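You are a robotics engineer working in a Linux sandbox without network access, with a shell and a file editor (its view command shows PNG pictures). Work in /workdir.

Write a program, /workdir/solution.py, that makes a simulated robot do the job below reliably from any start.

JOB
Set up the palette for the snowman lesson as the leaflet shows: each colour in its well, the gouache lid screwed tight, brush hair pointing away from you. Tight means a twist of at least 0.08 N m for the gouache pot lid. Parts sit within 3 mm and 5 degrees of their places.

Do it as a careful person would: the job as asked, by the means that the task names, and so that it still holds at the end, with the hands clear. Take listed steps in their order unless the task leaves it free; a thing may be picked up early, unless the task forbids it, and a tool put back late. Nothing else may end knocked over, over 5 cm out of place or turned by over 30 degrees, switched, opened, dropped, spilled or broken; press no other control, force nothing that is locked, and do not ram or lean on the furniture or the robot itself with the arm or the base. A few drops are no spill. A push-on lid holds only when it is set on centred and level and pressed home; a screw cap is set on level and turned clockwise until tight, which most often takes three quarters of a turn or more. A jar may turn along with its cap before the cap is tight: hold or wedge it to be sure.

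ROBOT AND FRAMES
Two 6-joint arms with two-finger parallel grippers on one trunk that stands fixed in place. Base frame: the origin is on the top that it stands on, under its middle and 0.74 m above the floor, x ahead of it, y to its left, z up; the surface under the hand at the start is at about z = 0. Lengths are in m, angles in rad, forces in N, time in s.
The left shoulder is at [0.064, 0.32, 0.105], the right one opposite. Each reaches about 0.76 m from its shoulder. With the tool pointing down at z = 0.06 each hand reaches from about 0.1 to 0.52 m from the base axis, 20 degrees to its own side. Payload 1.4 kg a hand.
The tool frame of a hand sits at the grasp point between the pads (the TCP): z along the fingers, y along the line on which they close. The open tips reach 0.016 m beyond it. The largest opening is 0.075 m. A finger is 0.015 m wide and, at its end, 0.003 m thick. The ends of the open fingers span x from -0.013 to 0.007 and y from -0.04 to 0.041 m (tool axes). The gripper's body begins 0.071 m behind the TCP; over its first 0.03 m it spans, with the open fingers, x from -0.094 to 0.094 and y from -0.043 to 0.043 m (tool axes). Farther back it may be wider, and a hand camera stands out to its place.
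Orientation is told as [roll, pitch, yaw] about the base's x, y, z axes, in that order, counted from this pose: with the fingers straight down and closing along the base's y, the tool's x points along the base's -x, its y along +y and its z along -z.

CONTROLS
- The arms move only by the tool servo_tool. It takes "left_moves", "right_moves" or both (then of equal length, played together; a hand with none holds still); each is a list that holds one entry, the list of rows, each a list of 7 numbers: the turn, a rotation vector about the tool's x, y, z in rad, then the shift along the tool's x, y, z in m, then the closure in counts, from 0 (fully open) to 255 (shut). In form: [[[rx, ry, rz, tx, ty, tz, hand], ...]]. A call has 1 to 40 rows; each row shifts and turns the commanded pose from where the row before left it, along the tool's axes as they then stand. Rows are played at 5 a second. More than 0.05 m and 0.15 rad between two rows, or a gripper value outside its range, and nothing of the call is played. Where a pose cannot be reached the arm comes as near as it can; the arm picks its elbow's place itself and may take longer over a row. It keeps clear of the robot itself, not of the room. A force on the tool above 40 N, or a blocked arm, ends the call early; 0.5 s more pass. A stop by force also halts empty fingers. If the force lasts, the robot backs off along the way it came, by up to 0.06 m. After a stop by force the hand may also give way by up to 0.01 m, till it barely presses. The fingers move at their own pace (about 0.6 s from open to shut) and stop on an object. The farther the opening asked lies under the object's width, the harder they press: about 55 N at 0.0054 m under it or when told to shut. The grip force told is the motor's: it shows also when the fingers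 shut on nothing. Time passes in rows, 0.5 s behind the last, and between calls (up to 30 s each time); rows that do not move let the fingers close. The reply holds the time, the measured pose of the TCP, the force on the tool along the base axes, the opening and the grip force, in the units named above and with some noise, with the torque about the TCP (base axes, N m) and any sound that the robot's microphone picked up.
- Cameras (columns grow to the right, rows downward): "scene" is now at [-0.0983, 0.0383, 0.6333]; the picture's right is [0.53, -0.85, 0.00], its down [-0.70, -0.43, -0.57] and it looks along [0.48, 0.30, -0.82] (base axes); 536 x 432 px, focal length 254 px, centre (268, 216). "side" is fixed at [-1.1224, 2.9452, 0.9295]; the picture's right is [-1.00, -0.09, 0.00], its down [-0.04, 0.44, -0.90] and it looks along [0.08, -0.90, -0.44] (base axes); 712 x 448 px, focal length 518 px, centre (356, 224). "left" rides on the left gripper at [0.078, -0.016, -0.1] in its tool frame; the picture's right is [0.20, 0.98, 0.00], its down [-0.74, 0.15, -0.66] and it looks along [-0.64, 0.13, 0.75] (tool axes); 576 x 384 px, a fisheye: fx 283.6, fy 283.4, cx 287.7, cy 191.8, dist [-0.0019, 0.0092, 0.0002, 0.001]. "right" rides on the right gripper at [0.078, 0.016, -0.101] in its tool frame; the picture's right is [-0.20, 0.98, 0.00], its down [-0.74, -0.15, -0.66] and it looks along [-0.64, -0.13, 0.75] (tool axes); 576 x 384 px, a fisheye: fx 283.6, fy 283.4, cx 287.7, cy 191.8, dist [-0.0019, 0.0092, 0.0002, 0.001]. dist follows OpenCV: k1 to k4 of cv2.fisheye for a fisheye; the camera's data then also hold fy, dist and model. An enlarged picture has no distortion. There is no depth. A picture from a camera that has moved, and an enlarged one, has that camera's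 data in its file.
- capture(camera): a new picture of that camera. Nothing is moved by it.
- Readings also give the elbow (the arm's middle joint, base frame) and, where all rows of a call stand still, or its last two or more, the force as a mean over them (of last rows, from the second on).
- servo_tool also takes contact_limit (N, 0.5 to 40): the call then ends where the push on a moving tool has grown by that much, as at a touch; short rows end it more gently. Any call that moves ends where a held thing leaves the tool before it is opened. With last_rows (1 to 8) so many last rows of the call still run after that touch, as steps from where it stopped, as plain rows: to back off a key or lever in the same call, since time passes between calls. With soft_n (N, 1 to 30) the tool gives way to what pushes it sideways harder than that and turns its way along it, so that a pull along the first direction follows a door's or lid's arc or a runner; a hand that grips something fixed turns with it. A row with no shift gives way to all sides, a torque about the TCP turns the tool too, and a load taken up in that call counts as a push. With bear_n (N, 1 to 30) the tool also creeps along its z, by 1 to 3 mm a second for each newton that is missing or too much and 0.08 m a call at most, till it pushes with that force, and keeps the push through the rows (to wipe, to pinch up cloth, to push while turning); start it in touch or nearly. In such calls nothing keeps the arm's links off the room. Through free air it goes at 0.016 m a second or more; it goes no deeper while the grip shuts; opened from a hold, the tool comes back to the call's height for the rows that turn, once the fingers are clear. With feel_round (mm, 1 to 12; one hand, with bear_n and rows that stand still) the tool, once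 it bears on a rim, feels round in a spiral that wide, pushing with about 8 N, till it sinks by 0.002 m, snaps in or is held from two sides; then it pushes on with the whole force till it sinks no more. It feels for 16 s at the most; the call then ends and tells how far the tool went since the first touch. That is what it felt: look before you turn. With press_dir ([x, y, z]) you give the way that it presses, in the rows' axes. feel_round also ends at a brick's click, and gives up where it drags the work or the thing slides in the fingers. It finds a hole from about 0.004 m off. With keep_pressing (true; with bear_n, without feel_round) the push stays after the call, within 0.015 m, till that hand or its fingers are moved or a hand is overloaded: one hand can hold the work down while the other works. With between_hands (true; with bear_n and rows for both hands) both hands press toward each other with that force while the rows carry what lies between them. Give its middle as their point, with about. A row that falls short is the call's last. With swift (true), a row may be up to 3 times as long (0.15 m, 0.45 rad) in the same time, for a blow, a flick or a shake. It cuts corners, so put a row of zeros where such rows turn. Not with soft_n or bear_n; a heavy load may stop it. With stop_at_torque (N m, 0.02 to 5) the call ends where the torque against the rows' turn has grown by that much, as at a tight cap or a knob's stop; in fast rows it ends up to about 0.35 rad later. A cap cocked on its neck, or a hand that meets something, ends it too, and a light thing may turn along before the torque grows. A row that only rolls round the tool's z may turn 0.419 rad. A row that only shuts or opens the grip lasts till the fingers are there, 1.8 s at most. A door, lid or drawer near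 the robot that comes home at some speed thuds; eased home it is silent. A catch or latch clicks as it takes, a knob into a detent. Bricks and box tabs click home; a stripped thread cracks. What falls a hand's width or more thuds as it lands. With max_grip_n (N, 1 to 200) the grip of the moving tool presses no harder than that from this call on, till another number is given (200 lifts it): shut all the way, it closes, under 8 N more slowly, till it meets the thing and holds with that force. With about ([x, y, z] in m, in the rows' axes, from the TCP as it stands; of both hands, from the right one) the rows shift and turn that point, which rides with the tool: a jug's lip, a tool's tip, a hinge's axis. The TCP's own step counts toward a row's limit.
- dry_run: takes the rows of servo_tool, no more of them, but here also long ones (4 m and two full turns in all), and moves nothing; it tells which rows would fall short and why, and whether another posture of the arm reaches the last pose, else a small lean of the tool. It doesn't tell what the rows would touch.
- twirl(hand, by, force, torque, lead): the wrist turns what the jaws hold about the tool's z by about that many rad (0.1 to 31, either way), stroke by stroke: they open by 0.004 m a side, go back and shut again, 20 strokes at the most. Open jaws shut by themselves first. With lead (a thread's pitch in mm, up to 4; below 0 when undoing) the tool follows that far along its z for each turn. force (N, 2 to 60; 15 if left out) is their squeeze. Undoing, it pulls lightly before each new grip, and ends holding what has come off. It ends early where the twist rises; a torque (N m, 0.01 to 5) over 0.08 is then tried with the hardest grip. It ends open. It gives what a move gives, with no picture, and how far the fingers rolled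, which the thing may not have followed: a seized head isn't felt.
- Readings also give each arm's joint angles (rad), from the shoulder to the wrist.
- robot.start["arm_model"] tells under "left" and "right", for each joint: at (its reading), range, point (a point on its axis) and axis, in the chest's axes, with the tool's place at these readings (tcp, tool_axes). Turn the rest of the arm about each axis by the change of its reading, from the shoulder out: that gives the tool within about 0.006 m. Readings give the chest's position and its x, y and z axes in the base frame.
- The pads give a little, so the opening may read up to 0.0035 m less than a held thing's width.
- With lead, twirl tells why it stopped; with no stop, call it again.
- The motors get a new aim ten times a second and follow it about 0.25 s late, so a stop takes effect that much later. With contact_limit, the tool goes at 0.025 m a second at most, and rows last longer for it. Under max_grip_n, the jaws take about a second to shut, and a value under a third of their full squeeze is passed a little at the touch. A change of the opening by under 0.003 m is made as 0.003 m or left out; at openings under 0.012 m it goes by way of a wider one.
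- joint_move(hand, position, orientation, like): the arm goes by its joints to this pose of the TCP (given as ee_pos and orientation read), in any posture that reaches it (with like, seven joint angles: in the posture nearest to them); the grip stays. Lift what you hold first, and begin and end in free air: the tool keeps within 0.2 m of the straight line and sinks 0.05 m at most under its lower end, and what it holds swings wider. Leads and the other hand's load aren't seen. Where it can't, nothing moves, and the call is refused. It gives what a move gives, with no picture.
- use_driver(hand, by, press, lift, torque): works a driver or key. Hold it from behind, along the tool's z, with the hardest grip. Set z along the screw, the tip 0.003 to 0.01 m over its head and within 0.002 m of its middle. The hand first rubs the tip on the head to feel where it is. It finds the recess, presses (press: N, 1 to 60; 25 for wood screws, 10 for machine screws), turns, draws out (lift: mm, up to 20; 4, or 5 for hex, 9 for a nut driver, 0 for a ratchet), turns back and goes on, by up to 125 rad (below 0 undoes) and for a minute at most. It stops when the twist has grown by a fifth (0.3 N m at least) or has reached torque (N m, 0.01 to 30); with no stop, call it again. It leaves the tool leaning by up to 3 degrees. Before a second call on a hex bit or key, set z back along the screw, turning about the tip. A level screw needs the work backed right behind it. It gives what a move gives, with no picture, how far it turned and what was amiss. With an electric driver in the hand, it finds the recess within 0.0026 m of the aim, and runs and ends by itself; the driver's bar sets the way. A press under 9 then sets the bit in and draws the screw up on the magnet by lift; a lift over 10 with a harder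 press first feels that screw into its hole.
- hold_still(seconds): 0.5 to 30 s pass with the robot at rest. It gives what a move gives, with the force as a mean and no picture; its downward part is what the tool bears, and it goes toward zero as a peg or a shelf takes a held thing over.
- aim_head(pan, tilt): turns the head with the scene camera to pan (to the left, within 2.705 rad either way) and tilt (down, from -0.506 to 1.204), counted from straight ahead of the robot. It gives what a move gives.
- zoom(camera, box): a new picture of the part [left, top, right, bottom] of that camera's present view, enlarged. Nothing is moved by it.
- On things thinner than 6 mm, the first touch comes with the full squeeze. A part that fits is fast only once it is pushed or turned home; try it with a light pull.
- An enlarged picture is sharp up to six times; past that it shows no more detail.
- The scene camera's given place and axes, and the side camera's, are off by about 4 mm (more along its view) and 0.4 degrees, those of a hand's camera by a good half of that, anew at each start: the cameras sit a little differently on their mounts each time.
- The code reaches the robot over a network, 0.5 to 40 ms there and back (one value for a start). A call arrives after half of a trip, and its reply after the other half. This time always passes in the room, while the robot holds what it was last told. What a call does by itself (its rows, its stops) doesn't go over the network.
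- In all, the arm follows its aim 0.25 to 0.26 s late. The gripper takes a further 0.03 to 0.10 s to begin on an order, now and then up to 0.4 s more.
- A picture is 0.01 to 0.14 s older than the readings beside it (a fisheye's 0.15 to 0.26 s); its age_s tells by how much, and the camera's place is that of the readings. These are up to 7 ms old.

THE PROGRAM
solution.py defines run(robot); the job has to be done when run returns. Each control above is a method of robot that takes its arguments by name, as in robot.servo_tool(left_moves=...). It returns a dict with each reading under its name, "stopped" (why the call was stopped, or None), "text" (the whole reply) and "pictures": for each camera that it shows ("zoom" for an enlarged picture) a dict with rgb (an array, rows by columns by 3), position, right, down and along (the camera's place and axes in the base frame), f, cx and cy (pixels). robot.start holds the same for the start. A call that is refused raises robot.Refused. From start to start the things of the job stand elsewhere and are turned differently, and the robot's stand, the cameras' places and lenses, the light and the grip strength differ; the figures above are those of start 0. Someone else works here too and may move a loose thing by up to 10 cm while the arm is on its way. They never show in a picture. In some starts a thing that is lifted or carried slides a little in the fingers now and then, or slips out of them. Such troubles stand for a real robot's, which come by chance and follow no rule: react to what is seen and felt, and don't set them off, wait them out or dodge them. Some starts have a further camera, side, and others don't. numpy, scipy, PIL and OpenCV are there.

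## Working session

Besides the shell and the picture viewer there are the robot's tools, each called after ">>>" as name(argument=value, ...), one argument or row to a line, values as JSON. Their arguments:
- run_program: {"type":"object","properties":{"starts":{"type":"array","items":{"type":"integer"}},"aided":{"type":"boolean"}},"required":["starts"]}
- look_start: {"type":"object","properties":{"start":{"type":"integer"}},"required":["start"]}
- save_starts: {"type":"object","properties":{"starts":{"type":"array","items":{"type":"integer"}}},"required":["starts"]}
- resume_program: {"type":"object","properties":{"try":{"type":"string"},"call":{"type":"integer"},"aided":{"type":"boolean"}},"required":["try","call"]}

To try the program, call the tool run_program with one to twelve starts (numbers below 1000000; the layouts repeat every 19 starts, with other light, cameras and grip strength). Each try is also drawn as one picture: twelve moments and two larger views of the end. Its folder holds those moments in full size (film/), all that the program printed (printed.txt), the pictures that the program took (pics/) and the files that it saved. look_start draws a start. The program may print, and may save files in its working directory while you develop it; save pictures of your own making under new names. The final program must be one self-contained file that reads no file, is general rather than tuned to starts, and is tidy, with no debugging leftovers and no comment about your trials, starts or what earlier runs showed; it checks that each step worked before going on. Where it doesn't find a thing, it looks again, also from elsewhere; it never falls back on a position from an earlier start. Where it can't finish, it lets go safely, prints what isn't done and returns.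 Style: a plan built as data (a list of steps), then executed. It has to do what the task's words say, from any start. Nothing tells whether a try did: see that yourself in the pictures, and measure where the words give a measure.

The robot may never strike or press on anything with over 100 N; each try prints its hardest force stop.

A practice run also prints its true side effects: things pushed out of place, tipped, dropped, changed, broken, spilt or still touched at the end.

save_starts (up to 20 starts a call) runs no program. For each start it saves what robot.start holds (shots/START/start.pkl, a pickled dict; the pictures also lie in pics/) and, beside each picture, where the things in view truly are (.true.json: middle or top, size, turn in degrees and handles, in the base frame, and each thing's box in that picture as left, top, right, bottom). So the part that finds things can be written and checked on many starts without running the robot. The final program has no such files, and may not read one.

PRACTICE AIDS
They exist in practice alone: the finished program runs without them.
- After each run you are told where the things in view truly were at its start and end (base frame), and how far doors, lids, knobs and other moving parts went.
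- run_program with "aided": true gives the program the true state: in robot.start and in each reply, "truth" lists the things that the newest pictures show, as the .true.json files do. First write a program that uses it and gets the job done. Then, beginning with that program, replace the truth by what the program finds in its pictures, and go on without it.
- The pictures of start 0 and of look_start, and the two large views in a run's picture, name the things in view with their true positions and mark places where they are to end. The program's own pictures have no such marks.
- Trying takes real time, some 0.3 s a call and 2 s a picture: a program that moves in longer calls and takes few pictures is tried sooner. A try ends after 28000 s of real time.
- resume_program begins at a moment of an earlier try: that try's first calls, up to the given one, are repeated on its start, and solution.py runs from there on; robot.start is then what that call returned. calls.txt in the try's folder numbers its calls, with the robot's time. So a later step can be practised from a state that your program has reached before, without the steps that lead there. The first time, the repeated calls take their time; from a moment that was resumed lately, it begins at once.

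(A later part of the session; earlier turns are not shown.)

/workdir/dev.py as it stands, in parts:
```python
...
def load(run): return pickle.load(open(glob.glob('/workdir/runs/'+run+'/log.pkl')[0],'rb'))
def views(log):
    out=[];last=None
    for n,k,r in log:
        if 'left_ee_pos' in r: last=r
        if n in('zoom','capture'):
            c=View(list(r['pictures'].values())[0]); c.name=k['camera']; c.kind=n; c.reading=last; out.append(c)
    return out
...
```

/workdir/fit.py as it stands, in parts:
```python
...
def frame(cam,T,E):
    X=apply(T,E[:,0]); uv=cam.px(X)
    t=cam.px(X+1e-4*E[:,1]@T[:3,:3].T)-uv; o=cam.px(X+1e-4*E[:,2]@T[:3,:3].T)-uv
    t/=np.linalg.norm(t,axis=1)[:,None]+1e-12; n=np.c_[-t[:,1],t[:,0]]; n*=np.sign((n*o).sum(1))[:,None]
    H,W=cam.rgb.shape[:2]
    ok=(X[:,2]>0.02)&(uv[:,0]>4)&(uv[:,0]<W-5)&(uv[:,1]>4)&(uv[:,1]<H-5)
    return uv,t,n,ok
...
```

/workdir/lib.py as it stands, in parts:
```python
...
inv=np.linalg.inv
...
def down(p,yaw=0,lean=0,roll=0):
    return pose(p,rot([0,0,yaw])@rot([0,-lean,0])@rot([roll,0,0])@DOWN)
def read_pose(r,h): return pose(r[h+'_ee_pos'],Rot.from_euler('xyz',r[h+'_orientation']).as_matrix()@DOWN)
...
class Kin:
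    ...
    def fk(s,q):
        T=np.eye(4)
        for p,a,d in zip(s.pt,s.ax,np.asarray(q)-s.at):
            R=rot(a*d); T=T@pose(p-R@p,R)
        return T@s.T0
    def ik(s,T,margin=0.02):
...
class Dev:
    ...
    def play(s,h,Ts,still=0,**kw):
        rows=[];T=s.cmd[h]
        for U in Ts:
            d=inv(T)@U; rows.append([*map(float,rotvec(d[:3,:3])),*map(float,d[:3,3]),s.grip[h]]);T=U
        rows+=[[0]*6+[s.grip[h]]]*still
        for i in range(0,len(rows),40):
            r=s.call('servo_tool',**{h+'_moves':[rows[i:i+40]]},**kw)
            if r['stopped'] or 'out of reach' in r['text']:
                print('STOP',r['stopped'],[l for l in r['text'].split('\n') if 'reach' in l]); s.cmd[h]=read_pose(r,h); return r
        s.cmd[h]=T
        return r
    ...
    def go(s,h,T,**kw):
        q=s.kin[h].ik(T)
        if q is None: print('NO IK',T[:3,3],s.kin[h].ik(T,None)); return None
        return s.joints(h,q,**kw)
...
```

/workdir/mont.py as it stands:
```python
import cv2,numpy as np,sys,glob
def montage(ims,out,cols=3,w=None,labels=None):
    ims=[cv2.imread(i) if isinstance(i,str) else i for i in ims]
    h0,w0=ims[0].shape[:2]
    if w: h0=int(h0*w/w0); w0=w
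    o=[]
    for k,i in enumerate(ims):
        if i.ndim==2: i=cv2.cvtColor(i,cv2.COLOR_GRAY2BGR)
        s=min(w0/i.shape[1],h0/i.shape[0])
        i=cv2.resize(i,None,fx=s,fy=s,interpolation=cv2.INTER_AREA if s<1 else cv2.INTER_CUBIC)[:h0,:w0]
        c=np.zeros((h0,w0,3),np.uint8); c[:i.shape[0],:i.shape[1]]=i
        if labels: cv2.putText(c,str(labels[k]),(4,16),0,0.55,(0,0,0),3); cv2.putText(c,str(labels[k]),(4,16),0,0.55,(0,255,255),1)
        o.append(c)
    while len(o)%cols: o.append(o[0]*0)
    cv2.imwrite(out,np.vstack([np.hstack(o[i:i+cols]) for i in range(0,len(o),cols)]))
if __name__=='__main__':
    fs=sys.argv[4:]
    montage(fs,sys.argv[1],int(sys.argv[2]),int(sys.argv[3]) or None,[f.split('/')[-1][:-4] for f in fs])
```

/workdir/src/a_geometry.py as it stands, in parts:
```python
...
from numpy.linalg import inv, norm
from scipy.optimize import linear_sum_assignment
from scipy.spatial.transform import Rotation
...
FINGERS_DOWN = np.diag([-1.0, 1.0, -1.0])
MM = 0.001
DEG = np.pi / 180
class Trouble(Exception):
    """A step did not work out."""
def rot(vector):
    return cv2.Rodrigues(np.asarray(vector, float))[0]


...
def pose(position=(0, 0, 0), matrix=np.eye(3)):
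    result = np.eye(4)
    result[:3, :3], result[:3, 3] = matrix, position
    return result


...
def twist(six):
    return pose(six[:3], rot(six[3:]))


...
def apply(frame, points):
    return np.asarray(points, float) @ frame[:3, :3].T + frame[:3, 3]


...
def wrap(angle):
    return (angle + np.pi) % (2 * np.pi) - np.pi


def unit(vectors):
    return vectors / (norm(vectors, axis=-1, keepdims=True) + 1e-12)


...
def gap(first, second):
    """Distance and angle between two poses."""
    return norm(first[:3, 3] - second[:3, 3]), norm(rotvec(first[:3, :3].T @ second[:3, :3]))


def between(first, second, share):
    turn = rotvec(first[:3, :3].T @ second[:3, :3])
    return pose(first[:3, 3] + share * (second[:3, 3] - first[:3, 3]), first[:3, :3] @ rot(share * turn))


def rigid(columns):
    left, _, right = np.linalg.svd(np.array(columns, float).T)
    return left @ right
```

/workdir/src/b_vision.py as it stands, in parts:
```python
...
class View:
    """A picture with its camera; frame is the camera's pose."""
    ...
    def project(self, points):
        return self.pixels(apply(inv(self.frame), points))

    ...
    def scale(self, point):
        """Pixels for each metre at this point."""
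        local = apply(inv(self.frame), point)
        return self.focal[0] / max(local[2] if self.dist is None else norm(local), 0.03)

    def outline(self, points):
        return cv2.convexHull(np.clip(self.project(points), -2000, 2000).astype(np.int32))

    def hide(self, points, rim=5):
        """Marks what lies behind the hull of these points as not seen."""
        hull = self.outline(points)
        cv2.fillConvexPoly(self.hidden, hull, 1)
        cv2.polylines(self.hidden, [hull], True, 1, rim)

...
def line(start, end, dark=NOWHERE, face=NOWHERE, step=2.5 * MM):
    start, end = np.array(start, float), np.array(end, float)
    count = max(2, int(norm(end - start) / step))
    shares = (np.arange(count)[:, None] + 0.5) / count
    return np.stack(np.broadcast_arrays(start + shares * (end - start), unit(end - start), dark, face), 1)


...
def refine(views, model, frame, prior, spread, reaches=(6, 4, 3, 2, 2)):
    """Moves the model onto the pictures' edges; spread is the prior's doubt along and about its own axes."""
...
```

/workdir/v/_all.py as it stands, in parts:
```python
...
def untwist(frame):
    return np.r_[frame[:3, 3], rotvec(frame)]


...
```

```bash
cd /workdir
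cat > t7.py <<'E'
from dev import *
from lib import read_pose,Kin
L=load('006*'); st=L[0][2]
print(L[1][2]['text']); print({k:v for k,v in L[1][2].items() if k!='text'})
print({k:v for k,v in L[2][2]['pictures']['zoom'].items() if k!='rgb'}, L[2][1],L[2][2]['text'])
print(st['arm_model']['left'])
K={h:Kin(st,h) for h in('left','right')}
for v in views(L):
    T=read_pose(v.reading,v.name); q=np.array(v.reading[v.name+'_joint angles'])[[0,1,3,4,5,6]]
    print(v.kind,((inv(T)@v.frame)[:3,3]*1e3).round(2),(untwist(inv(T)@K[v.name].fk(q))*1e3).round(2),((K[v.name].ik(T)-q)*1e3).round(1),v.focal)
E
python3 t7.py; python3 -c "
import pickle;f=pickle.load(open('/workdir/v/fits.pkl','rb'));print(type(f),len(f))"; cat /workdir/t2.py
```

```text
clock: 2.6
left_ee_pos: [0.2052, 0.0595, 0.0752]
left_orientation: [-0.005, -0.349, -0.899]
left_contact_force: [0.8, -0.8, -0.6]
left_mean force: [-0.25, -0.82, -0.15]
left_moment: [0.01, 0.03, -0.01]
left_width: 0.0749
left_gripper_force: 0.0
left_joint angles: [1.031, -0.099, 0.0, 2.115, 0.778, 1.611, 0.126]
left_elbow: [0.057, 0.305, 0.3679]
right_ee_pos: [0.3969, -0.2981, 0.131]
right_orientation: [0.004, 0.003, 0.007]
right_contact_force: [0.0, 0.3, -0.4]
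right_mean force: [-0.27, 0.02, 0.22]
right_moment: [-0.02, 0.02, 0.01]
right_width: 0.0749
right_gripper_force: 0.0
right_joint angles: [0.003, 0.435, 0.0, 1.269, 1.442, 1.567, -0.003]
right_elbow: [0.1909, -0.299, 0.3439]
left joints allow a turn about the tool's z of: [2.269, -1.92]
chest position: [-0.0001, -0.0, 0.105]
chest axes: [[1.0, 0.0, 0.0], [0.0, 1.0, 0.0], [0.0, 0.0, 1.0]]
head pan, tilt: [-0.094, 1.054]
{'stopped': None, 'clock': 2.6, 'left_ee_pos': [0.2052, 0.0595, 0.0752], 'left_orientation': [-0.005, -0.349, -0.899], 'left_contact_force': [0.8, -0.8, -0.6], 'left_mean force': [-0.25, -0.82, -0.15], 'left_moment': [0.01, 0.03, -0.01], 'left_width': 0.0749, 'left_gripper_force': 0.0, 'left_joint angles': [1.031, -0.099, 0.0, 2.115, 0.778, 1.611, 0.126], 'left_elbow': [0.057, 0.305, 0.3679], 'right_ee_pos': [0.3969, -0.2981, 0.131], 'right_orientation': [0.004, 0.003, 0.007], 'right_contact_force': [0.0, 0.3, -0.4], 'right_mean force': [-0.27, 0.02, 0.22], 'right_moment': [-0.02, 0.02, 0.01], 'right_width': 0.0749, 'right_gripper_force': 0.0, 'right_joint angles': [0.003, 0.435, 0.0, 1.269, 1.442, 1.567, -0.003], 'right_elbow': [0.1909, -0.299, 0.3439], "left joints allow a turn about the tool's z of": [2.269, -1.92], 'chest position': [-0.0001, -0.0, 0.105], 'chest axes': [[1.0, 0.0, 0.0], [0.0, 1.0, 0.0], [0.0, 0.0, 1.0]], 'head pan, tilt': [-0.094, 1.054], 'pictures': {}}
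{'position': array([0.1265, 0.1335, 0.1444]), 'right': array([ 0.6472,  0.7587, -0.0742]), 'down': array([ 0.4171, -0.271 ,  0.8675]), 'along': array([ 0.6381, -0.5925, -0.4919]), 'f': 825.4, 'cx': 283.3, 'cy': 568.5, 'age_s': 0.235} {'camera': 'left', 'box': [202, 47, 376, 164]} 2.91 times; it has an f, cx and cy of its own
{'at': [0.00454, 0.43319, 0.0, 1.29102, 1.41476, 1.56818, 0.00698], 'range': [[-2.58309, 3.01942], [-1.53589, 2.05949], [0.0, 0.0], [0.03491, 3.05433], [-1.53589, 1.53589], [0.03491, 3.10669], [-2.05949, 2.05949]], 'point': [[0.06, 0.3, -0.0409], [0.08, 0.2999, 0.0], [0.08, 0.2999, 0.0], [0.1908, 0.2994, 0.2397], [0.4421, 0.2982, 0.2615], [0.4818, 0.2981, 0.1876], [0.4424, 0.2982, 0.1522]], 'axis': [[0.0, 0.0, -1.0], [0.0046, 1.0, 0.0], [0.0, 0.0, 0.0], [0.0046, 1.0, 0.0], [0.0046, 1.0, 0.0], [1.0, -0.0046, 0.0027], [-0.0027, 0.0026, 1.0]], 'slides': [False, False, False, False, False, False, False], 'tcp': [0.3987, 0.2977, 0.0211], 'tool_axes': [[-1.0, -0.0024, -0.0027], [-0.0024, 1.0, -0.0026], [0.0027, -0.0026, -1.0]]}
zoom [  76.79  -16.05 -101.51] [-0.7   0.02 -0.04 -0.05 -0.88 -1.9 ] [ 0.4 -1.4  2.2  0.  -0.  -1.5] [825.4 825.4]
zoom [  77.35  -15.7  -100.81] [ 0.2  -0.26  0.23  0.21 -1.2  -1.68] [ 0.1  1.3 -2.5  2.   0.9 -1.7] [816.8 816.8]
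zoom [  77.1   -15.89 -100.88] [ 0.55 -0.08  0.15  0.14  0.31  0.69] [-2.5  1.  -1.7 -0.1 -0.6 -1.8] [695. 695.]
zoom [  77.02  -16.19 -101.26] [ 0.2   0.21  0.06 -0.82  0.36 -0.67] [-0.4  0.3 -0.6 -0.7 -0.3 -1.2] [685.3 685.3]
zoom [  78.73   16.08 -100.92] [ 0.03  0.31 -0.33 -1.45  0.14 -1.14] [-0.1  0.7  0.1 -1.1  1.4  1. ] [602.2 602.2]
zoom [  78.61   16.65 -100.22] [ 0.26  0.35  0.32 -0.33  0.96 -0.01] [-0.7  0.2 -1.8  0.5  0.1 -0.6] [270.2 270.2]
zoom [  78.77   15.75 -100.62] [ 0.21 -0.26  0.01  0.81 -0.45 -0.92] [-0.6  0.8 -1.  -0.4 -0.9  0.3] [272.3 272.3]
zoom [  78.78   16.43 -100.63] [ 0.3  -0.43  0.47  0.26  2.16  0.32] [ 1.5 -0.5 -1.1 -0.   1.5  0.6] [606.9 606.9]
capture [  78.78   16.43 -100.63] [ 0.3  -0.43  0.47  0.26  2.16  0.32] [ 1.5 -0.5 -1.1 -0.   1.5  0.6] [283.6 283.4]
capture [  78.8    16.4  -100.28] [ 0.65 -0.33 -0.05  2.09  0.41 -0.02] [-1.   1.8 -1.4 -1.7 -1.7 -1. ] [283.6 283.4]
capture [  78.8    16.65 -100.57] [ 0.31 -0.09 -0.06  1.44 -0.46 -0.  ] [-1.1  1.4 -0.8 -0.7 -1.5 -1.1] [283.6 283.4]
capture [  78.49   16.54 -100.11] [ 0.44 -0.06  0.21  0.91  0.75 -0.39] [-0.8  0.5 -1.4 -0.2 -0.4 -0.4] [283.6 283.4]
capture [  78.53   16.4  -100.07] [ 0.33  0.03 -0.01 -0.2  -0.11  0.05] [-0.4  1.4 -1.3  0.   0.1 -0.5] [283.6 283.4]
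<class 'list'> 26
from fit import *
from scipy.optimize import least_squares
out=pickle.load(open('v/fits.pkl','rb'))
parts=palette_parts(); E=np.concatenate(parts)
idx=np.concatenate([[i]*len(p) for i,p in enumerate(parts)])
# per-part residuals in mm (plane), per camera type
for kind in('scene','hand'):
    rows=[]
    for c,T,good in out:
        if (c.name=='scene')!=(kind=='scene') or good.sum()<250: continue
        uv,n,d,g,ok=measure(c,lum(c),T,E,2)
        c2=Cam.__new__(Cam); c2.__dict__.update(c.__dict__); c2.T=inv(T)
        X=c2.hit(uv+n*d[:,None],0); e=((X-E[:,0])*E[:,2]).sum(1)*1e3
        rows.append(np.where((g>0.03)&(abs(d)<1.5),e,np.nan))
    e=np.nanmedian(rows,0)
    print(kind)
    for i in range(len(parts)):
        m=(idx==i)&np.isfinite(e); sg=1 if i==0 else -1
        if i<15: A=np.c_[E[m,2,:2],abs(E[m,2,:2])*sg]
        else: A=np.c_[E[m,2,:2],np.full(m.sum(),sg)]
        print(i,np.linalg.lstsq(A,e[m],rcond=None)[0].round(2),end=' ')
    print()
for run,Tw,h in(('005*',pose([.35,-.112,.025]),'right'),('003*',pose([.35,.288,.025]),'left')):
    st=pickle.load(open('shots/%d/start.pkl'%(2 if h=='right' else 0),'rb')); k=Kin(st,h)
    D=[(k.ik(read_pose(c.reading,h),None),inv(read_pose(c.reading,h))@c.T,inv(T)) for c,T,g in out if c.name==h and c.kind=='capture' and g.sum()>150]
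    def res(x):
        r=[]
        for q,Tc,M in D:
            X=Tc@twist(x[6:12]); d=untwist(inv(k.fk(q+x[:6]))@Tw@twist(x[12:18])@M@inv(X)); r+=[*d[:3]/0.0005,*d[3:]/0.003]
        return np.r_[r,x[:6]/0.05,x[6:9]/0.002,x[9:12]/0.004,x[12:15]/0.004,x[15:18]/0.002]
    s=least_squares(res,np.zeros(18)); x=s.x
    print(h,'joint',np.degrees(x[:6]).round(2),'he',(x[6:9]*1e3).round(1),np.degrees(x[9:12]).round(2),'pal',(x[12:15]*1e3).round(1),np.degrees(x[15:]).round(2))
    print((s.fun[:6*len(D)].reshape(-1,6)*[.5,.5,.5,.17,.17,.17]).round(2))
```

```bash
cd /workdir && python3 t2.py | tail -28 | cut -c1-200; cat runs/003_start0/solution.py | head -60
```

```text
scene
0 [ 0.06  0.01 -0.04 -0.01] 1 [-0.01  0.12 -0.02 -0.13] 2 [-0.05  0.12 -0.01 -0.15] 3 [-0.08  0.11 -0.03 -0.14] 4 [ 0.06  0.06 -0.19 -0.08] 5 [ 0.    0.   -0.05 -0.08] 6 [ 0.01 -0.02 -0.03 -0.08] 7 [ 
hand
0 [ 0.06 -0.13  0.1   0.24] 1 [-0.33 -0.21 -0.48 -0.37] 2 [-0.13 -0.22 -0.38 -0.36] 3 [-0.02 -0.2  -0.27 -0.36] 4 [ 0.24 -0.11 -0.3  -0.22] 5 [-0.26 -0.04 -0.48 -0.37] 6 [-0.25  0.02 -0.38 -0.32] 7 [-
right joint [ 0.07 -0.31  0.08 -2.   -0.22  5.05] he [-1.4  1.  -0.3] [ 0.32 -0.06  0.04] pal [ 8.1  1.8 -1.7] [0.2  0.18 0.01]
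[[-0.16  0.25 -0.51  0.05 -0.15 -0.03]
 [-0.46 -0.31 -0.02  0.09  0.02 -0.05]
 [-0.65  0.98  0.66  0.29  0.06 -0.07]
 [ 0.49 -0.39  0.33 -0.15  0.22  0.07]
 [ 0.39 -0.37 -0.05 -0.09 -0.12  0.25]
 [ 0.37 -0.24 -0.46 -0.22  0.16 -0.15]]
left joint [-0.86  0.45  0.78  0.18 -3.17  0.99] he [ 0.8 -1.1 -2. ] [-0.05  0.05  0.01] pal [-5.  -6.8 -6. ] [-0.25  0.85  0.03]
[[ 0.1  -0.41 -0.33  0.25 -0.16  0.08]
 [ 0.01  0.07 -0.35  0.21 -0.13 -0.09]
 [-0.04 -0.66  0.4   0.53 -0.16 -0.02]
 [ 0.65 -0.29 -0.4   0.13  0.37  0.08]
 [-0.46  0.15 -0.43  0.12  0.3  -0.12]
 [ 0.13 -0.18 -0.54 -0.26  0.21 -0.2 ]
 [-0.15  0.11 -0.34 -0.12  0.27 -0.06]
 [-0.04  0.78  0.26 -0.21 -0.47  0.34]
 [-0.08  0.49  1.65 -0.67 -0.28 -0.03]]
import numpy as np, time, pickle, os, sys
from scipy.spatial.transform import Rotation as Rot
D=np.diag([-1.,1,-1])
def run(robot):
    print(os.getcwd(), sys.path, os.cpu_count())
    try: print(os.listdir('/workdir'))
    except Exception as e: print(e)
    log=[]
    def pose(r,h): return np.array(r[h+'_ee_pos']), Rot.from_euler('xyz',r[h+'_orientation']).as_matrix()@D
    cmd={h:pose(robot.start,h) for h in('left','right')}
    def call(n,**k):
        t=time.time(); r=getattr(robot,n)(**k); log.append((n,k,dict(r))); 
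        return r,time.time()-t
    def go(h,p,yaw,g=0,still=0,**kw):
        p0,R0=cmd[h]; R1=Rot.from_euler('z',yaw).as_matrix()@D; p=np.array(p)
        w=Rot.from_matrix(R0.T@R1).as_rotvec()
        n=int(max(1,np.ceil(np.linalg.norm(p-p0)/0.03),np.ceil(np.linalg.norm(w)/0.12)))
        rows=[];R=R0
        for i in range(n):
            rows.append([*(w/n),*(R.T@(p-p0)/n),g]); R=R@Rot.from_rotvec(w/n).as_matrix()
        rows+=[[0]*6+[g]]*still
        r,dt=call('servo_tool',**{h+'_moves':[[[float(x) for x in q] for q in rows]]},**kw)
        cmd[h]=(p,R1)
        q,Q=pose(r,h)
        print(h,p,yaw,'rows',len(rows),'dt %.2f'%dt,'clk',r['clock'],'err',np.round((q-p)*1e3,1),np.round(np.degrees(Rot.from_matrix(Q@R1.T).as_rotvec()),2),r[h+'_contact_force'],r['stopped'],list(r['pictures']))
        return r
    r=go('left',[0.35,0.3,0.2],0); print(r['text'])
    for i in range(3): go('left',[0.35,0.3,0.2],0)
    for i in range(1,7): go('left',[0.35+0.001*i,0.3,0.2],0)
    for i in range(1,7): go('left',[0.356,0.3+0.001*i,0.2],0)
    for i in range(1,7): go('left',[0.356,0.306,0.2-0.001*i],0)
    for p,y in [([0.35,0.25,0.2],0),([0.35,0.25,0.12],0),([0.35,0.35,0.08],0),([0.35,0.35,0.08],1.57),([0.35,0.2,0.08],1.57),([0.35,0.2,0.15],1.57),([0.35,0.2,0.15],-1.57),([0.3,0.15,0.08],-1.57),([0.3,0.1,0.08],0),([0.35,-0.05,0.1],0),([0.35,0.6,0.1],0),([0.15,0.55,0.12],0.8)]:
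        go('left',p,y,still=1)
        r,dt=call('capture',camera='left'); print('cap',dt)
    r,dt=call('zoom',camera='left',box=[144,96,432,288]); print(dt,r['text'])
    r,dt=call('dry_run',left_moves=[[[0,0,0,0,-0.9,0,0]]]); print(dt,r)
    r,dt=call('dry_run',left_moves=[[[0,0,0,0,0,-0.05,0]]]); print(dt,r)
    pickle.dump(log,open('log.pkl','wb'))
```

```bash
cd /workdir && cat > solution.py <<'E'
import sys; sys.path.insert(0,'/workdir')
from lib import *
np.set_printoptions(suppress=True,linewidth=200)
def run(robot):
    d=Dev(robot); h='right'; k=d.kin[h]
    d.go(h,down([0.42,-0.3,0.13]),still=2)
    q0=k.ik(d.cmd[h]); q=q0.copy()
    def now(r): return 0.5*(k.ik(read_pose(r,h),None)+np.array(r[h+'_joint angles'])[J])
    def step(dq,still=0,tag=''):
        r=d.play(h,[k.fk(q0+x) for x in dq],still=still)
        print(tag,'cmd',(dq[-1][0]*1e3).round(1) if len(dq) else '','got',((now(r)-q0)*1e3).round(1),'t',r['clock'])
    o=np.array([1,1,-1,1,1,1.])
    for a in (0,20,22,20,18,16,14,12,10,-20,-20,-18,-16,-14,-12,-10,-8):
        step([o*a*1e-3])
    step([o*0.02],tag='back'); step([o*0],tag='zero'); step([o*0],still=10,tag='wait')
    step([o*a*1e-3 for a in (20,20,-10,-10,6,6,-4,-4,2,2,0)],tag='dither+')
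    step([o*-a*1e-3 for a in (20,20,-10,-10,6,6,-4,-4,2,2,0)],tag='dither-')
E
python3 - <<'E'
import pickle,numpy as np
for s in range(0,38,3):
    st=pickle.load(open(f'/workdir/shots/{s}/start.pkl','rb')); print(s,st['right_ee_pos'],st['right_orientation'],st['left_ee_pos'],st['left_contact_force'],st['head pan, tilt'])
E
```

```text
0 [0.3986, -0.2977, 0.1309] [0.002, -0.003, -0.002] [0.0857, 0.6429, 0.1298] [-0.4, -0.2, 0.7] [0.555, 0.963]
3 [0.3997, -0.2981, 0.1303] [0.003, -0.005, -0.001] [0.3976, 0.2977, 0.1256] [-0.2, -0.3, 0.5] [-0.175, 0.946]
6 [0.3989, -0.2978, 0.1312] [0.004, -0.005, 0.009] [0.1867, 0.6261, 0.1086] [-0.6, 0.0, 0.1] [0.497, 0.812]
9 [0.3983, -0.2978, 0.1309] [0.002, -0.003, -0.002] [0.1582, 0.5394, 0.1257] [1.0, 0.5, 0.0] [0.419, 0.881]
12 [0.3978, -0.2982, 0.1299] [0.001, 0.009, -0.005] [0.4001, 0.2977, 0.1151] [-0.1, -0.6, -1.3] [-0.419, 1.051]
15 [0.3983, -0.2982, 0.131] [0.004, 0.0, -0.004] [0.3977, 0.2981, 0.1315] [0.1, -0.7, -0.6] [-0.113, 0.96]
18 [0.398, -0.2979, 0.131] [0.002, -0.002, -0.002] [0.3997, 0.2977, 0.1136] [0.0, -0.1, -0.2] [-0.339, 0.967]
21 [0.397, -0.2984, 0.1311] [0.003, 0.004, 0.007] [0.3988, 0.2975, 0.1261] [0.2, -0.1, 0.2] [-0.117, 1.051]
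24 [0.3989, -0.2978, 0.1309] [0.003, -0.003, -0.001] [0.3989, 0.2978, 0.1238] [0.2, -0.3, 0.5] [-0.33, 1.147]
27 [0.3983, -0.2976, 0.1308] [0.003, -0.002, -0.001] [0.3988, 0.2978, 0.1316] [-0.3, -0.5, 0.2] [-0.183, 1.101]
30 [0.3984, -0.2981, 0.1309] [0.002, -0.002, -0.004] [0.3997, 0.2981, 0.1186] [1.1, 0.5, -0.4] [-0.19, 1.077]
33 [0.3987, -0.2979, 0.1292] [0.004, -0.002, -0.002] [0.3987, 0.2981, 0.1287] [-0.4, -0.8, 0.9] [-0.171, 1.065]
36 [0.3975, -0.2981, 0.1311] [0.002, 0.002, -0.005] [0.3986, 0.2983, 0.1259] [0.0, -1.0, -0.7] [-0.178, 1.103]
```

>>> run_program(
  starts=[0,4],
)

```text
start 0: the program ran to its end; ended at 23 s after 23 calls; force stops 0; side effects: none; picture: runs/008_start0/film.png
truly, at the start (base frame, m): ochre paint pan middle [0.406, 0.588, 0.02], turned 161.0 degrees; orange paint pan middle [0.199, 0.37, 0.02], turned -99.0 degrees; lemon paint pan middle [0.487, 0.697, 0.02], turned 43.0 degrees; leaf green paint pan middle [0.279, 0.547, 0.02], turned -1.0 degrees; turquoise paint pan middle [0.478, 0.597, 0.02], turned 114.0 degrees; cobalt paint pan middle [0.343, 0.538, 0.02], turned 130.0 degrees; violet paint pan middle [0.044, 0.508, 0.011], turned 30.0 degrees; grey paint pan middle [0.331, 0.726, 0.02], turned 119.0 degrees; sienna paint pan middle [0.234, 0.66, 0.02], turned -24.0 degrees; red paint pan middle [0.414, 0.515, 0.02], turned 81.0 degrees; rose paint pan middle [0.099, 0.429, 0.011], turned 43.0 degrees; black paint pan middle [0.412, 0.715, 0.02], turned 166.0 degrees; mixing dish middle [0.3, 0.015, 0.02], turned 0.0 degrees; steel dipper middle [0.505, -0.045, 0.032], turned -94.0 degrees; square gouache pot middle [0.143, 0.434, 0.026], turned -79.0 degrees; teal wash brush middle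 [0.349, -0.075, 0.029], turned 0.0 degrees
truly, at the end (base frame, m): ochre paint pan middle [0.406, 0.588, 0.02], turned 161.0 degrees; orange paint pan middle [0.199, 0.37, 0.02], turned -99.0 degrees; lemon paint pan middle [0.487, 0.697, 0.02], turned 43.0 degrees; leaf green paint pan middle [0.279, 0.547, 0.02], turned -1.0 degrees; turquoise paint pan middle [0.478, 0.597, 0.02], turned 114.0 degrees; cobalt paint pan middle [0.343, 0.538, 0.02], turned 130.0 degrees; violet paint pan middle [0.044, 0.508, 0.011], turned 30.0 degrees; grey paint pan middle [0.331, 0.726, 0.02], turned 119.0 degrees; sienna paint pan middle [0.234, 0.66, 0.02], turned -24.0 degrees; red paint pan middle [0.414, 0.515, 0.02], turned 81.0 degrees; rose paint pan middle [0.099, 0.429, 0.011], turned 43.0 degrees; black paint pan middle [0.412, 0.715, 0.02], turned 166.0 degrees; mixing dish middle [0.3, 0.015, 0.02], turned 0.0 degrees; steel dipper middle [0.505, -0.045, 0.032], turned -94.0 degrees; square gouache pot middle [0.143, 0.434, 0.026], turned -79.0 degrees; teal wash brush middle [0.349, -0.075, 0.029], turned 0.0 degrees
 cmd 0.0 got [ 1.9 -5.6  8.4 -9.5 -2.4  3.4] t 1.9
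 cmd 20.0 got [ 21.3  17.4 -20.3  17.8  19.   20.7] t 2.6
 cmd 22.0 got [ 19.6  17.  -16.8  14.7  19.   19.6] t 3.3
 cmd 20.0 got [ 20.9  17.6 -17.1  16.4  19.   19.4] t 4.1
 cmd 18.0 got [ 18.9  18.7 -19.6  15.9  19.   18.8] t 4.8
 cmd 16.0 got [ 17.2  17.5 -16.8  16.2  19.   19.2] t 5.5
 cmd 14.0 got [ 15.9  10.8 -10.3   9.9  15.5  18.9] t 6.2
 cmd 12.0 got [11.9  9.1 -7.8  9.2 15.5 15.4] t 7.0
 cmd 10.0 got [11.9  9.  -7.6  8.9 15.5 15.4] t 7.7
 cmd -20.0 got [-17.  -20.1  18.9 -17.9 -17.1 -19.1] t 8.5
 cmd -20.0 got [-18.6 -20.4  22.3 -19.4 -17.1 -18.7] t 9.2
 cmd -18.0 got [-18.6 -20.4  22.3 -19.4 -17.1 -18.7] t 10.0
 cmd -16.0 got [-15.8 -20.3  21.5 -19.8 -16.1 -17.3] t 10.7
 cmd -14.0 got [-13.5 -20.1  19.9 -19.5 -16.  -15.6] t 11.4
 cmd -12.0 got [-12.1 -13.6  14.2 -16.2 -13.5 -15.6] t 12.2
 cmd -10.0 got [ -9.8 -14.1  14.7 -15.2 -14.  -14.4] t 12.9
 cmd -8.0 got [-10.2 -15.8  20.6 -19.  -14.  -13.7] t 13.6
back cmd 20.0 got [19.2 10.5 -7.9  9.3 16.1 12.1] t 14.3
zero cmd 0.0 got [ 2.4  2.9 -0.9  2.3  0.1  3.3] t 15.1
wait cmd 0.0 got [2.8 2.7 0.4 2.2 2.1 4.7] t 17.8
dither+ cmd 0.0 got [ 1.3  2.3 -3.   3.  -1.9  1.2] t 20.5
dither- cmd 0.0 got [-0.1  1.6  1.  -1.3 -4.9 -2.2] t 23.2

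start 4: the program ran to its end; ended at 23 s after 23 calls; force stops 0; side effects: none; picture: runs/008_start4/film.png
truly, at the start (base frame, m): ochre paint pan middle [0.4, 0.614, 0.02], turned 126.0 degrees; orange paint pan middle [0.319, 0.547, 0.02], turned 28.0 degrees; lemon paint pan middle [0.486, 0.699, 0.02], turned 173.0 degrees; leaf green paint pan middle [0.206, 0.485, 0.02], turned -114.0 degrees; turquoise paint pan middle [0.362, 0.7, 0.02], turned -136.0 degrees; cobalt paint pan middle [0.103, 0.404, 0.011], turned -176.0 degrees; violet paint pan middle [0.07, 0.537, 0.011], turned -134.0 degrees; grey paint pan middle [0.486, 0.589, 0.02], turned -140.0 degrees; sienna paint pan middle [0.094, 0.625, 0.011], turned 92.0 degrees; red paint pan middle [0.419, 0.535, 0.02], turned -94.0 degrees; rose paint pan middle [0.227, 0.683, 0.02], turned -123.0 degrees; black paint pan middle [0.419, 0.671, 0.02], turned -86.0 degrees; mixing dish middle [0.3, 0.015, 0.02], turned 0.0 degrees; steel dipper middle [0.413, 0.022, 0.032], turned 180.0 degrees; square gouache pot middle [0.036, 0.602, 0.023], turned -99.0 degrees; teal wash brush middle [0.349, -0.075, 0.029], turned 0.0 degrees
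truly, at the end (base frame, m): ochre paint pan middle [0.4, 0.614, 0.02], turned 126.0 degrees; orange paint pan middle [0.319, 0.547, 0.02], turned 28.0 degrees; lemon paint pan middle [0.486, 0.699, 0.02], turned 173.0 degrees; leaf green paint pan middle [0.206, 0.485, 0.02], turned -114.0 degrees; turquoise paint pan middle [0.362, 0.7, 0.02], turned -136.0 degrees; cobalt paint pan middle [0.103, 0.404, 0.011], turned -176.0 degrees; violet paint pan middle [0.07, 0.537, 0.011], turned -134.0 degrees; grey paint pan middle [0.486, 0.589, 0.02], turned -140.0 degrees; sienna paint pan middle [0.094, 0.625, 0.011], turned 92.0 degrees; red paint pan middle [0.419, 0.535, 0.02], turned -94.0 degrees; rose paint pan middle [0.227, 0.683, 0.02], turned -123.0 degrees; black paint pan middle [0.419, 0.671, 0.02], turned -86.0 degrees; mixing dish middle [0.3, 0.015, 0.02], turned 0.0 degrees; steel dipper middle [0.413, 0.022, 0.032], turned 180.0 degrees; square gouache pot middle [0.036, 0.602, 0.023], turned -99.0 degrees; teal wash brush middle [0.349, -0.075, 0.029], turned 0.0 degrees
 cmd 0.0 got [ 1.7 -3.3  7.3 -5.7 -1.9  6.8] t 1.9
 cmd 20.0 got [ 20.8  13.8 -11.1  10.6  18.   15.9] t 2.6
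 cmd 22.0 got [ 23.1  19.8 -19.1  17.3  19.9  16.1] t 3.3
 cmd 20.0 got [ 23.1  18.9 -17.9  16.   19.9  16.1] t 4.0
 cmd 18.0 got [ 18.9  18.3 -18.6  15.2  18.9  17. ] t 4.8
 cmd 16.0 got [ 18.9  18.1 -18.2  15.1  18.9  17. ] t 5.5
 cmd 14.0 got [17.4  9.4 -4.   8.1 17.  16. ] t 6.4
 cmd 12.0 got [13.7  9.7 -8.3  9.5 16.  13.8] t 7.2
 cmd 10.0 got [ 11.5  12.4 -12.2  11.6  16.   11.6] t 7.9
 cmd -20.0 got [-20.5 -13.   14.3 -16.  -16.  -16.5] t 8.6
 cmd -20.0 got [-21.2 -18.2  19.6 -19.5 -19.1 -23.1] t 9.3
 cmd -18.0 got [-20.8 -17.5  19.6 -19.6 -17.6 -22.7] t 10.1
 cmd -16.0 got [-18.5 -18.2  19.7 -19.6 -17.6 -21.5] t 10.8
 cmd -14.0 got [-18.6 -18.5  20.1 -19.7 -17.6 -20.6] t 11.5
 cmd -12.0 got [-15.5 -13.4  14.1 -12.3 -14.  -19. ] t 12.2
 cmd -10.0 got [-12.1 -12.   13.2 -12.8 -15.  -17. ] t 12.9
 cmd -8.0 got [-12.  -11.8  12.9 -12.7 -15.  -16.9] t 13.7
back cmd 20.0 got [19.  13.  -9.4  9.7 17.  12.1] t 14.4
zero cmd 0.0 got [ 2.3  2.   2.8 -1.1  3.6  3.9] t 15.1
wait cmd 0.0 got [ 3.1  0.9  2.2 -0.8  3.6  4.2] t 17.9
dither+ cmd 0.0 got [ 2.3  0.4 -3.4  2.2  2.1  0.3] t 20.6
dither- cmd 0.0 got [-2.5  0.8 -1.9  1.4 -3.4 -1.9] t 23.3
```

```bash
cd /workdir && cat > src/d_arm.py <<'E'
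# ---------------------------------------------------------------------- arms

JOINTS = [0, 1, 3, 4, 5, 6]
WIDEST = 0.075
FINGER_OUTLINE = MM * np.array([[-42.3, 0, -36], [-6.6, 0, 14.9], [6.5, 0, 14.8], [6.5, 2.6, 14.8],
                                [8.1, 6.4, -14.2], [8.3, 19, -45]])
FINGER_SECTIONS = MM * np.array([[15, -7, 7, 2.6], [-14, -27, 8, 6.4], [-45, -49, 9, 19], [-62, -60, 10, 22]])
ARM_DOUBT = np.r_[DEG * np.array([0.7, 0.7, 0.7, 2, 2, 3.5]), 6 * MM, 6 * MM, 2.5 * MM]


def finger_edges(opening):
    parts = []
    for side in (1, -1):
        corners = (FINGER_OUTLINE + opening / 2 * Y) * [1, side, 1]
        darks = (side * Y, side * Y - 0.3 * Z, -Z, -side * Y, -side * Y)
        for start, end, dark, step in zip(corners, corners[1:], darks, (2.5, 1.2, 1, 2, 2)):
            parts.append(line(start, end, dark, step=step * MM))
    edges = np.concatenate(parts)
    return lambda eye: edges


def finger_points(opening, side):
    """Points on one finger; a section gives its level, its back, its front and its thickness."""
    levels = MM * np.array([15, 10, 5, 0, -7, -14, -25, -35, -45, -62])
    back, front, thick = (np.interp(-levels, -FINGER_SECTIONS[:, 0], FINGER_SECTIONS[:, k]) for k in (1, 2, 3))
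    return np.array([[x, side * (opening / 2 + y), level] for level, start, end, outer in zip(levels, back, front, thick)
                     for x in np.linspace(start, end, 4) for y in (0, outer)])


def grid(*axes):
    return np.stack(np.meshgrid(*axes, indexing="ij"), -1).reshape(-1, len(axes))


HAND_BODY = np.concatenate([grid(np.linspace(-0.094, 0.02, 6), (-0.045, 0, 0.045), (-0.071, -0.1, -0.13)),
                            grid((0.045, 0.07, 0.094), (-0.038, 0, 0.038), (-0.078, -0.13)),
                            grid((0.115,), (-0.038, 0, 0.038), (-0.1, -0.13))])


class Chain:
    """Forward and inverse kinematics of one arm."""

    def __init__(self, start, side):
        model = start["arm_model"][side]
        chest = pose(start["chest position"], rigid(start["chest axes"]))
        self.rest, self.limits = np.array(model["at"])[JOINTS], np.array(model["range"])[JOINTS]
        self.points = apply(chest, np.array(model["point"])[JOINTS])
        self.axes = unit(np.array(model["axis"])[JOINTS] @ chest[:3, :3].T)
        self.tool = chest @ pose(model["tcp"], rigid(model["tool_axes"]))
        self.base = self.points[0] * [1, 1, 0]
        self.heading = np.arctan2(-self.axes[1, 0], self.axes[1, 1])
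        outward = rot(self.heading * Z) @ X
        wrist = self.points[5] + self.axes[5] * ((self.points[4] - self.points[5]) @ self.axes[5])
        planar = [complex(point[2], (point - self.base) @ outward) for point in (*self.points[1:4], wrist)]
        self.shoulder, self.links = planar[0], np.diff(planar)
        self.wrist = apply(inv(self.tool), wrist)
        self.signs = np.sign([self.axes[0, 2], 1, 1, 1, self.axes[4] @ outward, self.axes[5] @ self.tool[:3, 2]])
        self.wrist_rest = self.wrist_angles(self.tool, self.heading)

    @staticmethod
    def wrist_angles(frame, heading):
        across, closing, along = (rot(-heading * Z) @ frame[:3, :3]).T
        pitch = np.arctan2(along[0], along[2])
        hinge = np.array([np.cos(pitch), 0, -np.sin(pitch)])
        return np.array([pitch, np.arcsin(np.clip(along[1], -1, 1)), np.arctan2(-hinge @ closing, hinge @ across)])

    def motions(self, joints):
        """How each link has moved from its rest pose."""
        turns = [rot(axis * change) for axis, change in zip(self.axes, joints - self.rest)]
        return list(itertools.accumulate((pose(point - turn @ point, turn) for point, turn in zip(self.points, turns)),
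                                         np.matmul))

    def forward(self, joints):
        return self.motions(joints)[-1] @ self.tool

    def skeleton(self, joints):
        """Shoulder, elbow, end of the forearm and wrist."""
        motions = self.motions(joints)
        return np.array([apply(motions[k], self.points[k]) for k in (1, 2, 3)]
                        + [apply(motions[-1] @ self.tool, self.wrist)])

    def inverse(self, frame):
        wrist = apply(frame, self.wrist) - self.base
        heading = np.arctan2(wrist[1], wrist[0])
        angles = self.wrist_angles(frame, heading)
        span = complex(wrist[2], norm(wrist[:2])) - abs(self.links[2]) * np.exp(1j * angles[0]) - self.shoulder
        upper, lower = np.abs(self.links[:2])
        cosine = (abs(span) ** 2 - upper ** 2 - lower ** 2) / (2 * upper * lower)
        if abs(cosine) > 1:
            return None
        bend = np.arccos(cosine)
        rise = np.angle(span) - np.arctan2(lower * np.sin(bend), upper + lower * cosine)
        angles -= self.wrist_rest
        pitches = [0, rise - np.angle(self.links[0]), rise + bend - np.angle(self.links[1]), angles[0]]
        joints = self.rest + self.signs * np.r_[heading - self.heading, np.diff(pitches), angles[1:]]
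        middle = self.limits.mean(1)
        return middle + wrap(joints - middle)


class Arm:
    """One arm with its camera. It takes and gives true poses; the readings' errors are learned on the way."""

    def __init__(self, robot, side):
        self.robot, self.side = robot, side
        self.sign = 1 if side == "left" else -1
        self.chain = Chain(robot.start, side)
        self.errors = np.zeros(9)
        self.sightings = []
        self.closure = 0
        self.load = None
        self.hold = None
        self.note(robot.start)
        self.aim = self.reading
        self.lens = View(robot.start["pictures"][side])
        self.stated_mount = inv(self.reading) @ self.lens.frame
        self.mount_error = np.eye(4)

    def note(self, reply):
        turn = Rotation.from_euler("xyz", reply[self.side + "_orientation"]).as_matrix()
        self.reading = pose(reply[self.side + "_ee_pos"], turn @ FINGERS_DOWN)
        self.opening = reply[self.side + "_width"]
        self.reply = reply
        self.joints = self.chain.inverse(self.reading)
        if self.joints is None:
            self.joints = np.array(reply[self.side + "_joint angles"])[JOINTS]

    def forward(self, joints, errors=None):
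        errors = self.errors if errors is None else errors
        return pose(errors[6:]) @ self.chain.forward(joints + errors[:6])

    @property
    def tool(self):
        return self.forward(self.joints)

    def solve(self, frame, margin=0.04):
        """The joint readings at which the tool truly has this pose, or None."""
        joints = self.chain.inverse(pose(-self.errors[6:]) @ frame)
        if joints is None:
            return None
        joints = joints - self.errors[:6]
        low, high = self.chain.limits.T
        inside = (joints > low + margin) & (joints < high - margin)
        return joints if inside.all() and joints[2] > 6 * margin else None

    def learn(self, seen, covariance, palette):
        """Fits the joints' offsets and the base's shift to all poses in which the hand has seen the palette."""
        lever = np.zeros((6, 6))
        lever[:3, :3] = lever[3:, 3:] = seen[:3, :3]
        lever[:3, 3:] = np.cross(seen[:3, 3], seen[:3, :3].T).T
        doubt = lever @ covariance @ lever.T + np.diag(np.repeat([1 * MM, 0.3 * DEG], 3) ** 2)
        self.sightings.append((self.joints, palette @ inv(seen), np.linalg.cholesky(inv(doubt)).T))

        def misses(errors):
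            return np.concatenate([errors / ARM_DOUBT] + [weight @ untwist(inv(self.forward(joints, errors)) @ tool)
                                                          for joints, tool, weight in self.sightings])

        self.errors = least_squares(misses, self.errors, x_scale=ARM_DOUBT, loss="soft_l1", f_scale=2, max_nfev=8).x

    def rows(self, path):
        aims = [self.aim] + [self.chain.forward(joints) for joints in path]
        steps = [untwist(inv(first) @ second) for first, second in zip(aims, aims[1:])]
        return [[*map(float, step[3:]), *map(float, step[:3]), self.closure] for step in steps]

    def play(self, rows, **options):
        """Plays rows; gives why they ended early, or None."""
        for first in range(0, len(rows), 40):
            batch = rows[first:first + 40]
            self.note(self.robot.servo_tool(**{self.side + "_moves": [batch]}, **options))
            reason = self.reply["stopped"] or ("out of reach" if "out of reach" in self.reply["text"] else None)
            if reason:
                self.aim = self.reading
                return reason
            for row in batch:
                self.aim = self.aim @ twist(np.r_[row[3:6], row[:3]])
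        return None

    def still(self, count):
        return [[0] * 6 + [self.closure]] * count

    def paced(self, path, speed):
        """Cuts a path of joint angles into rows that speed up and slow down gently."""
        start = self.chain.inverse(self.aim)
        path = np.array([self.joints if start is None else start] + list(path))
        frames = [self.chain.forward(joints) for joints in path]
        lengths = [max(shift / 0.042, turn / 0.125, np.abs(change).max() / 0.2) + 1e-6
                   for (shift, turn), change in zip(map(gap, frames, frames[1:]), np.diff(path, axis=0))]
        marks = np.r_[0, np.cumsum(lengths)] / speed
        for count in itertools.count(1):
            pace = np.minimum(0.4 * np.minimum(np.arange(count), np.arange(count)[::-1]) + 0.4, 1)
            if pace.sum() >= marks[-1]:
                stops = np.cumsum(pace) * marks[-1] / pace.sum()
                return self.rows(np.stack([np.interp(stops, marks, column) for column in path.T], 1))

    def follow(self, path, speed=1.0, **options):
        reason = self.play(self.paced(path, speed) + self.still(1), **options)
        if not options:
            self.aim = between(self.aim, self.reading, 0.4)
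        return reason

    def straight(self, *frames, start=None):
        """Joint angles along straight lines through these poses, or None."""
        path = []
        for first, second in zip((self.tool if start is None else start,) + frames, frames):
            shift, turn = gap(first, second)
            count = 1 + int(max(shift / 0.012, turn / 0.08))
            path += [self.solve(between(first, second, (k + 1) / count), 0.005) for k in range(count)]
        return None if any(joints is None for joints in path) else path

    def slide(self, *frames, speed=0.5, **options):
        path = self.straight(*frames)
        if path is None:
            raise Trouble("the %s arm does not reach there" % self.side)
        return self.follow(path, speed, **options)

    def nudge(self, frame, rows=1, **options):
        """Moves the command by just what the tool lacks to this pose, which also takes out friction's lag."""
        step = untwist(inv(self.tool) @ frame)
        joints = self.solve(frame, 0.0)
        if joints is not None:
            step = untwist(inv(self.reading) @ self.chain.forward(joints))
        rows = max(rows, 1 + int(max(norm(step[:3]) / 0.02, norm(step[3:]) / 0.1)))
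        row = [*map(float, step[3:] / rows), *map(float, step[:3] / rows), self.closure]
        return self.play([row] * rows + self.still(1), **options)

    def open_to(self, opening):
        self.closure = int(round(255 * np.clip(1 - opening / WIDEST, 0, 1)))

    def body(self, joints, opening):
        """Points on the fingers, the hand and the arm, each with the room that it needs."""
        tool = self.forward(joints)
        bones = self.chain.skeleton(joints + self.errors[:6]) + self.errors[6:]
        fingers = np.concatenate([finger_points(opening, side) for side in (1, -1)])
        links = np.concatenate([np.linspace(bones[1], bones[2], 7), np.linspace(bones[2], bones[3], 3)])
        points = np.concatenate([apply(tool, fingers), apply(tool, HAND_BODY), links])
        room = np.r_[np.interp(-fingers[:, 2], (0, 0.06), (0, 0.004)), [0.008] * len(HAND_BODY), [0.055] * len(links)]
        return points, room

    def mounted(self, picture):
        view = View(picture)
        view.frame = self.tool @ self.mount_error @ inv(self.reading) @ view.frame
        return view

    def look(self, target=None, radius=None):
        """A picture from the hand's camera; enlarged round the target, if there is one."""
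        if target is not None:
            self.lens.frame = self.tool @ self.mount_error @ self.stated_mount
            return self.mounted(self.robot.zoom(camera=self.side, box=self.lens.box(target, radius, 1))["pictures"]["zoom"])
        return self.mounted(self.robot.capture(camera=self.side)["pictures"][self.side])

    def hide_hand(self, view):
        for side in (1, -1):
            view.hide(apply(self.tool, finger_points(self.opening, side)))
        view.hide(apply(self.tool, grid((-0.094, 0.012), (-0.06, 0.06), (-0.062, -0.08))))

    def find_fingers(self):
        """Finds how the camera sits on its mount from where it sees the open fingers."""
        views, model = [self.look(), self.look(self.tool[:3, 3], 0.055)], finger_edges(self.opening)
        doubt = [3 * MM] * 3 + [0.25 * DEG] * 3
        starts = [refine(views[:1], model, self.tool @ pose(shift * self.stated_mount[:3, 2]), self.tool, doubt,
                         (12, 8, 5, 3, 2)) for shift in (-4 * MM, 0, 4 * MM)]
        fit = refine(views, model, max(starts, key=lambda fit: fit.score).frame, self.tool, doubt, (4, 3, 2, 2))
        if fit.score > 0.5:
            self.mount_error = inv(fit.frame) @ self.tool @ self.mount_error
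        return fit.score > 0.5


E
python3 - <<'E'
import re
p='/workdir/src/a_geometry.py'; s=open(p).read()
s=s.replace("from scipy.optimize import linear_sum_assignment","from scipy.optimize import least_squares, linear_sum_assignment")
open(p,'w').write(s.rstrip('\n')+'\n\n\n')
p='/workdir/src/b_vision.py'; s=open(p).read()
s=s.replace('''    def outline(self, points):''','''    def box(self, point, radius, aspect):
        """The part of the picture round this point, for an enlargement."""
        half = np.minimum(radius * self.scale(point) * np.array([aspect, 1]), self.size / 2 - 1)
        middle = np.clip(self.project(point), half, self.size - 1 - half)
        return [int(value) for value in (*(middle - half), *(middle + half))]

    def outline(self, points):''')
open(p,'w').write(s)
E
cat > t7.py <<'E'
from dev import *
for run in('003*','005*','006*'):
  for n,k,r in load(run):
    if n=='zoom' and k['camera']!='scene':
        p=r['pictures']['zoom']; print(k['box'],p['rgb'].shape,p['f'],p['cx'],p['cy'],p['along'],r['text'])
    if n=='capture' and k['camera']!='scene' and run=='005*': print('   cap',r['pictures'][k['camera']]['along'])
E
python3 t7.py | head -14
```

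```text
[144, 96, 432, 288] (576, 576, 3) 495.2 287.1 287.4 [ 0.3538  0.5573 -0.7512] 1.75 times; it has an f, cx and cy of its own
   cap [ 0.6447 -0.1267 -0.7539]
[68, 0, 502, 234] (576, 576, 3) 240.2 293.7 393.4 [ 0.6447 -0.1267 -0.7539] 0.85 times; it has an f, cx and cy of its own
   cap [ 0.6408 -0.1279 -0.757 ]
[144, 0, 487, 219] (576, 576, 3) 334.9 224.8 437.4 [ 0.6408 -0.1279 -0.757 ] 1.18 times; it has an f, cx and cy of its own
   cap [ 0.1335  0.6452 -0.7523]
[213, 146, 402, 271] (576, 576, 3) 804.4 222.8 234.8 [ 0.1335  0.6452 -0.7523] 2.84 times; it has an f, cx and cy of its own
   cap [ 0.1285  0.6461 -0.7524]
[189, 99, 403, 242] (576, 576, 3) 698.1 263.1 347.4 [ 0.1285  0.6461 -0.7524] 2.46 times; it has an f, cx and cy of its own
   cap [ 0.4571  0.472  -0.7539]
[150, 0, 509, 189] (576, 576, 3) 307.0 195.5 454.3 [ 0.4572  0.4719 -0.7538] 1.08 times; it has an f, cx and cy of its own
   cap [-0.134  -0.6438 -0.7533]
[115, 0, 459, 223] (576, 576, 3) 339.6 289.5 427.2 [-0.134  -0.6438 -0.7533] 1.20 times; it has an f, cx and cy of its own
   cap [-0.1347 -0.6473 -0.7502]
```

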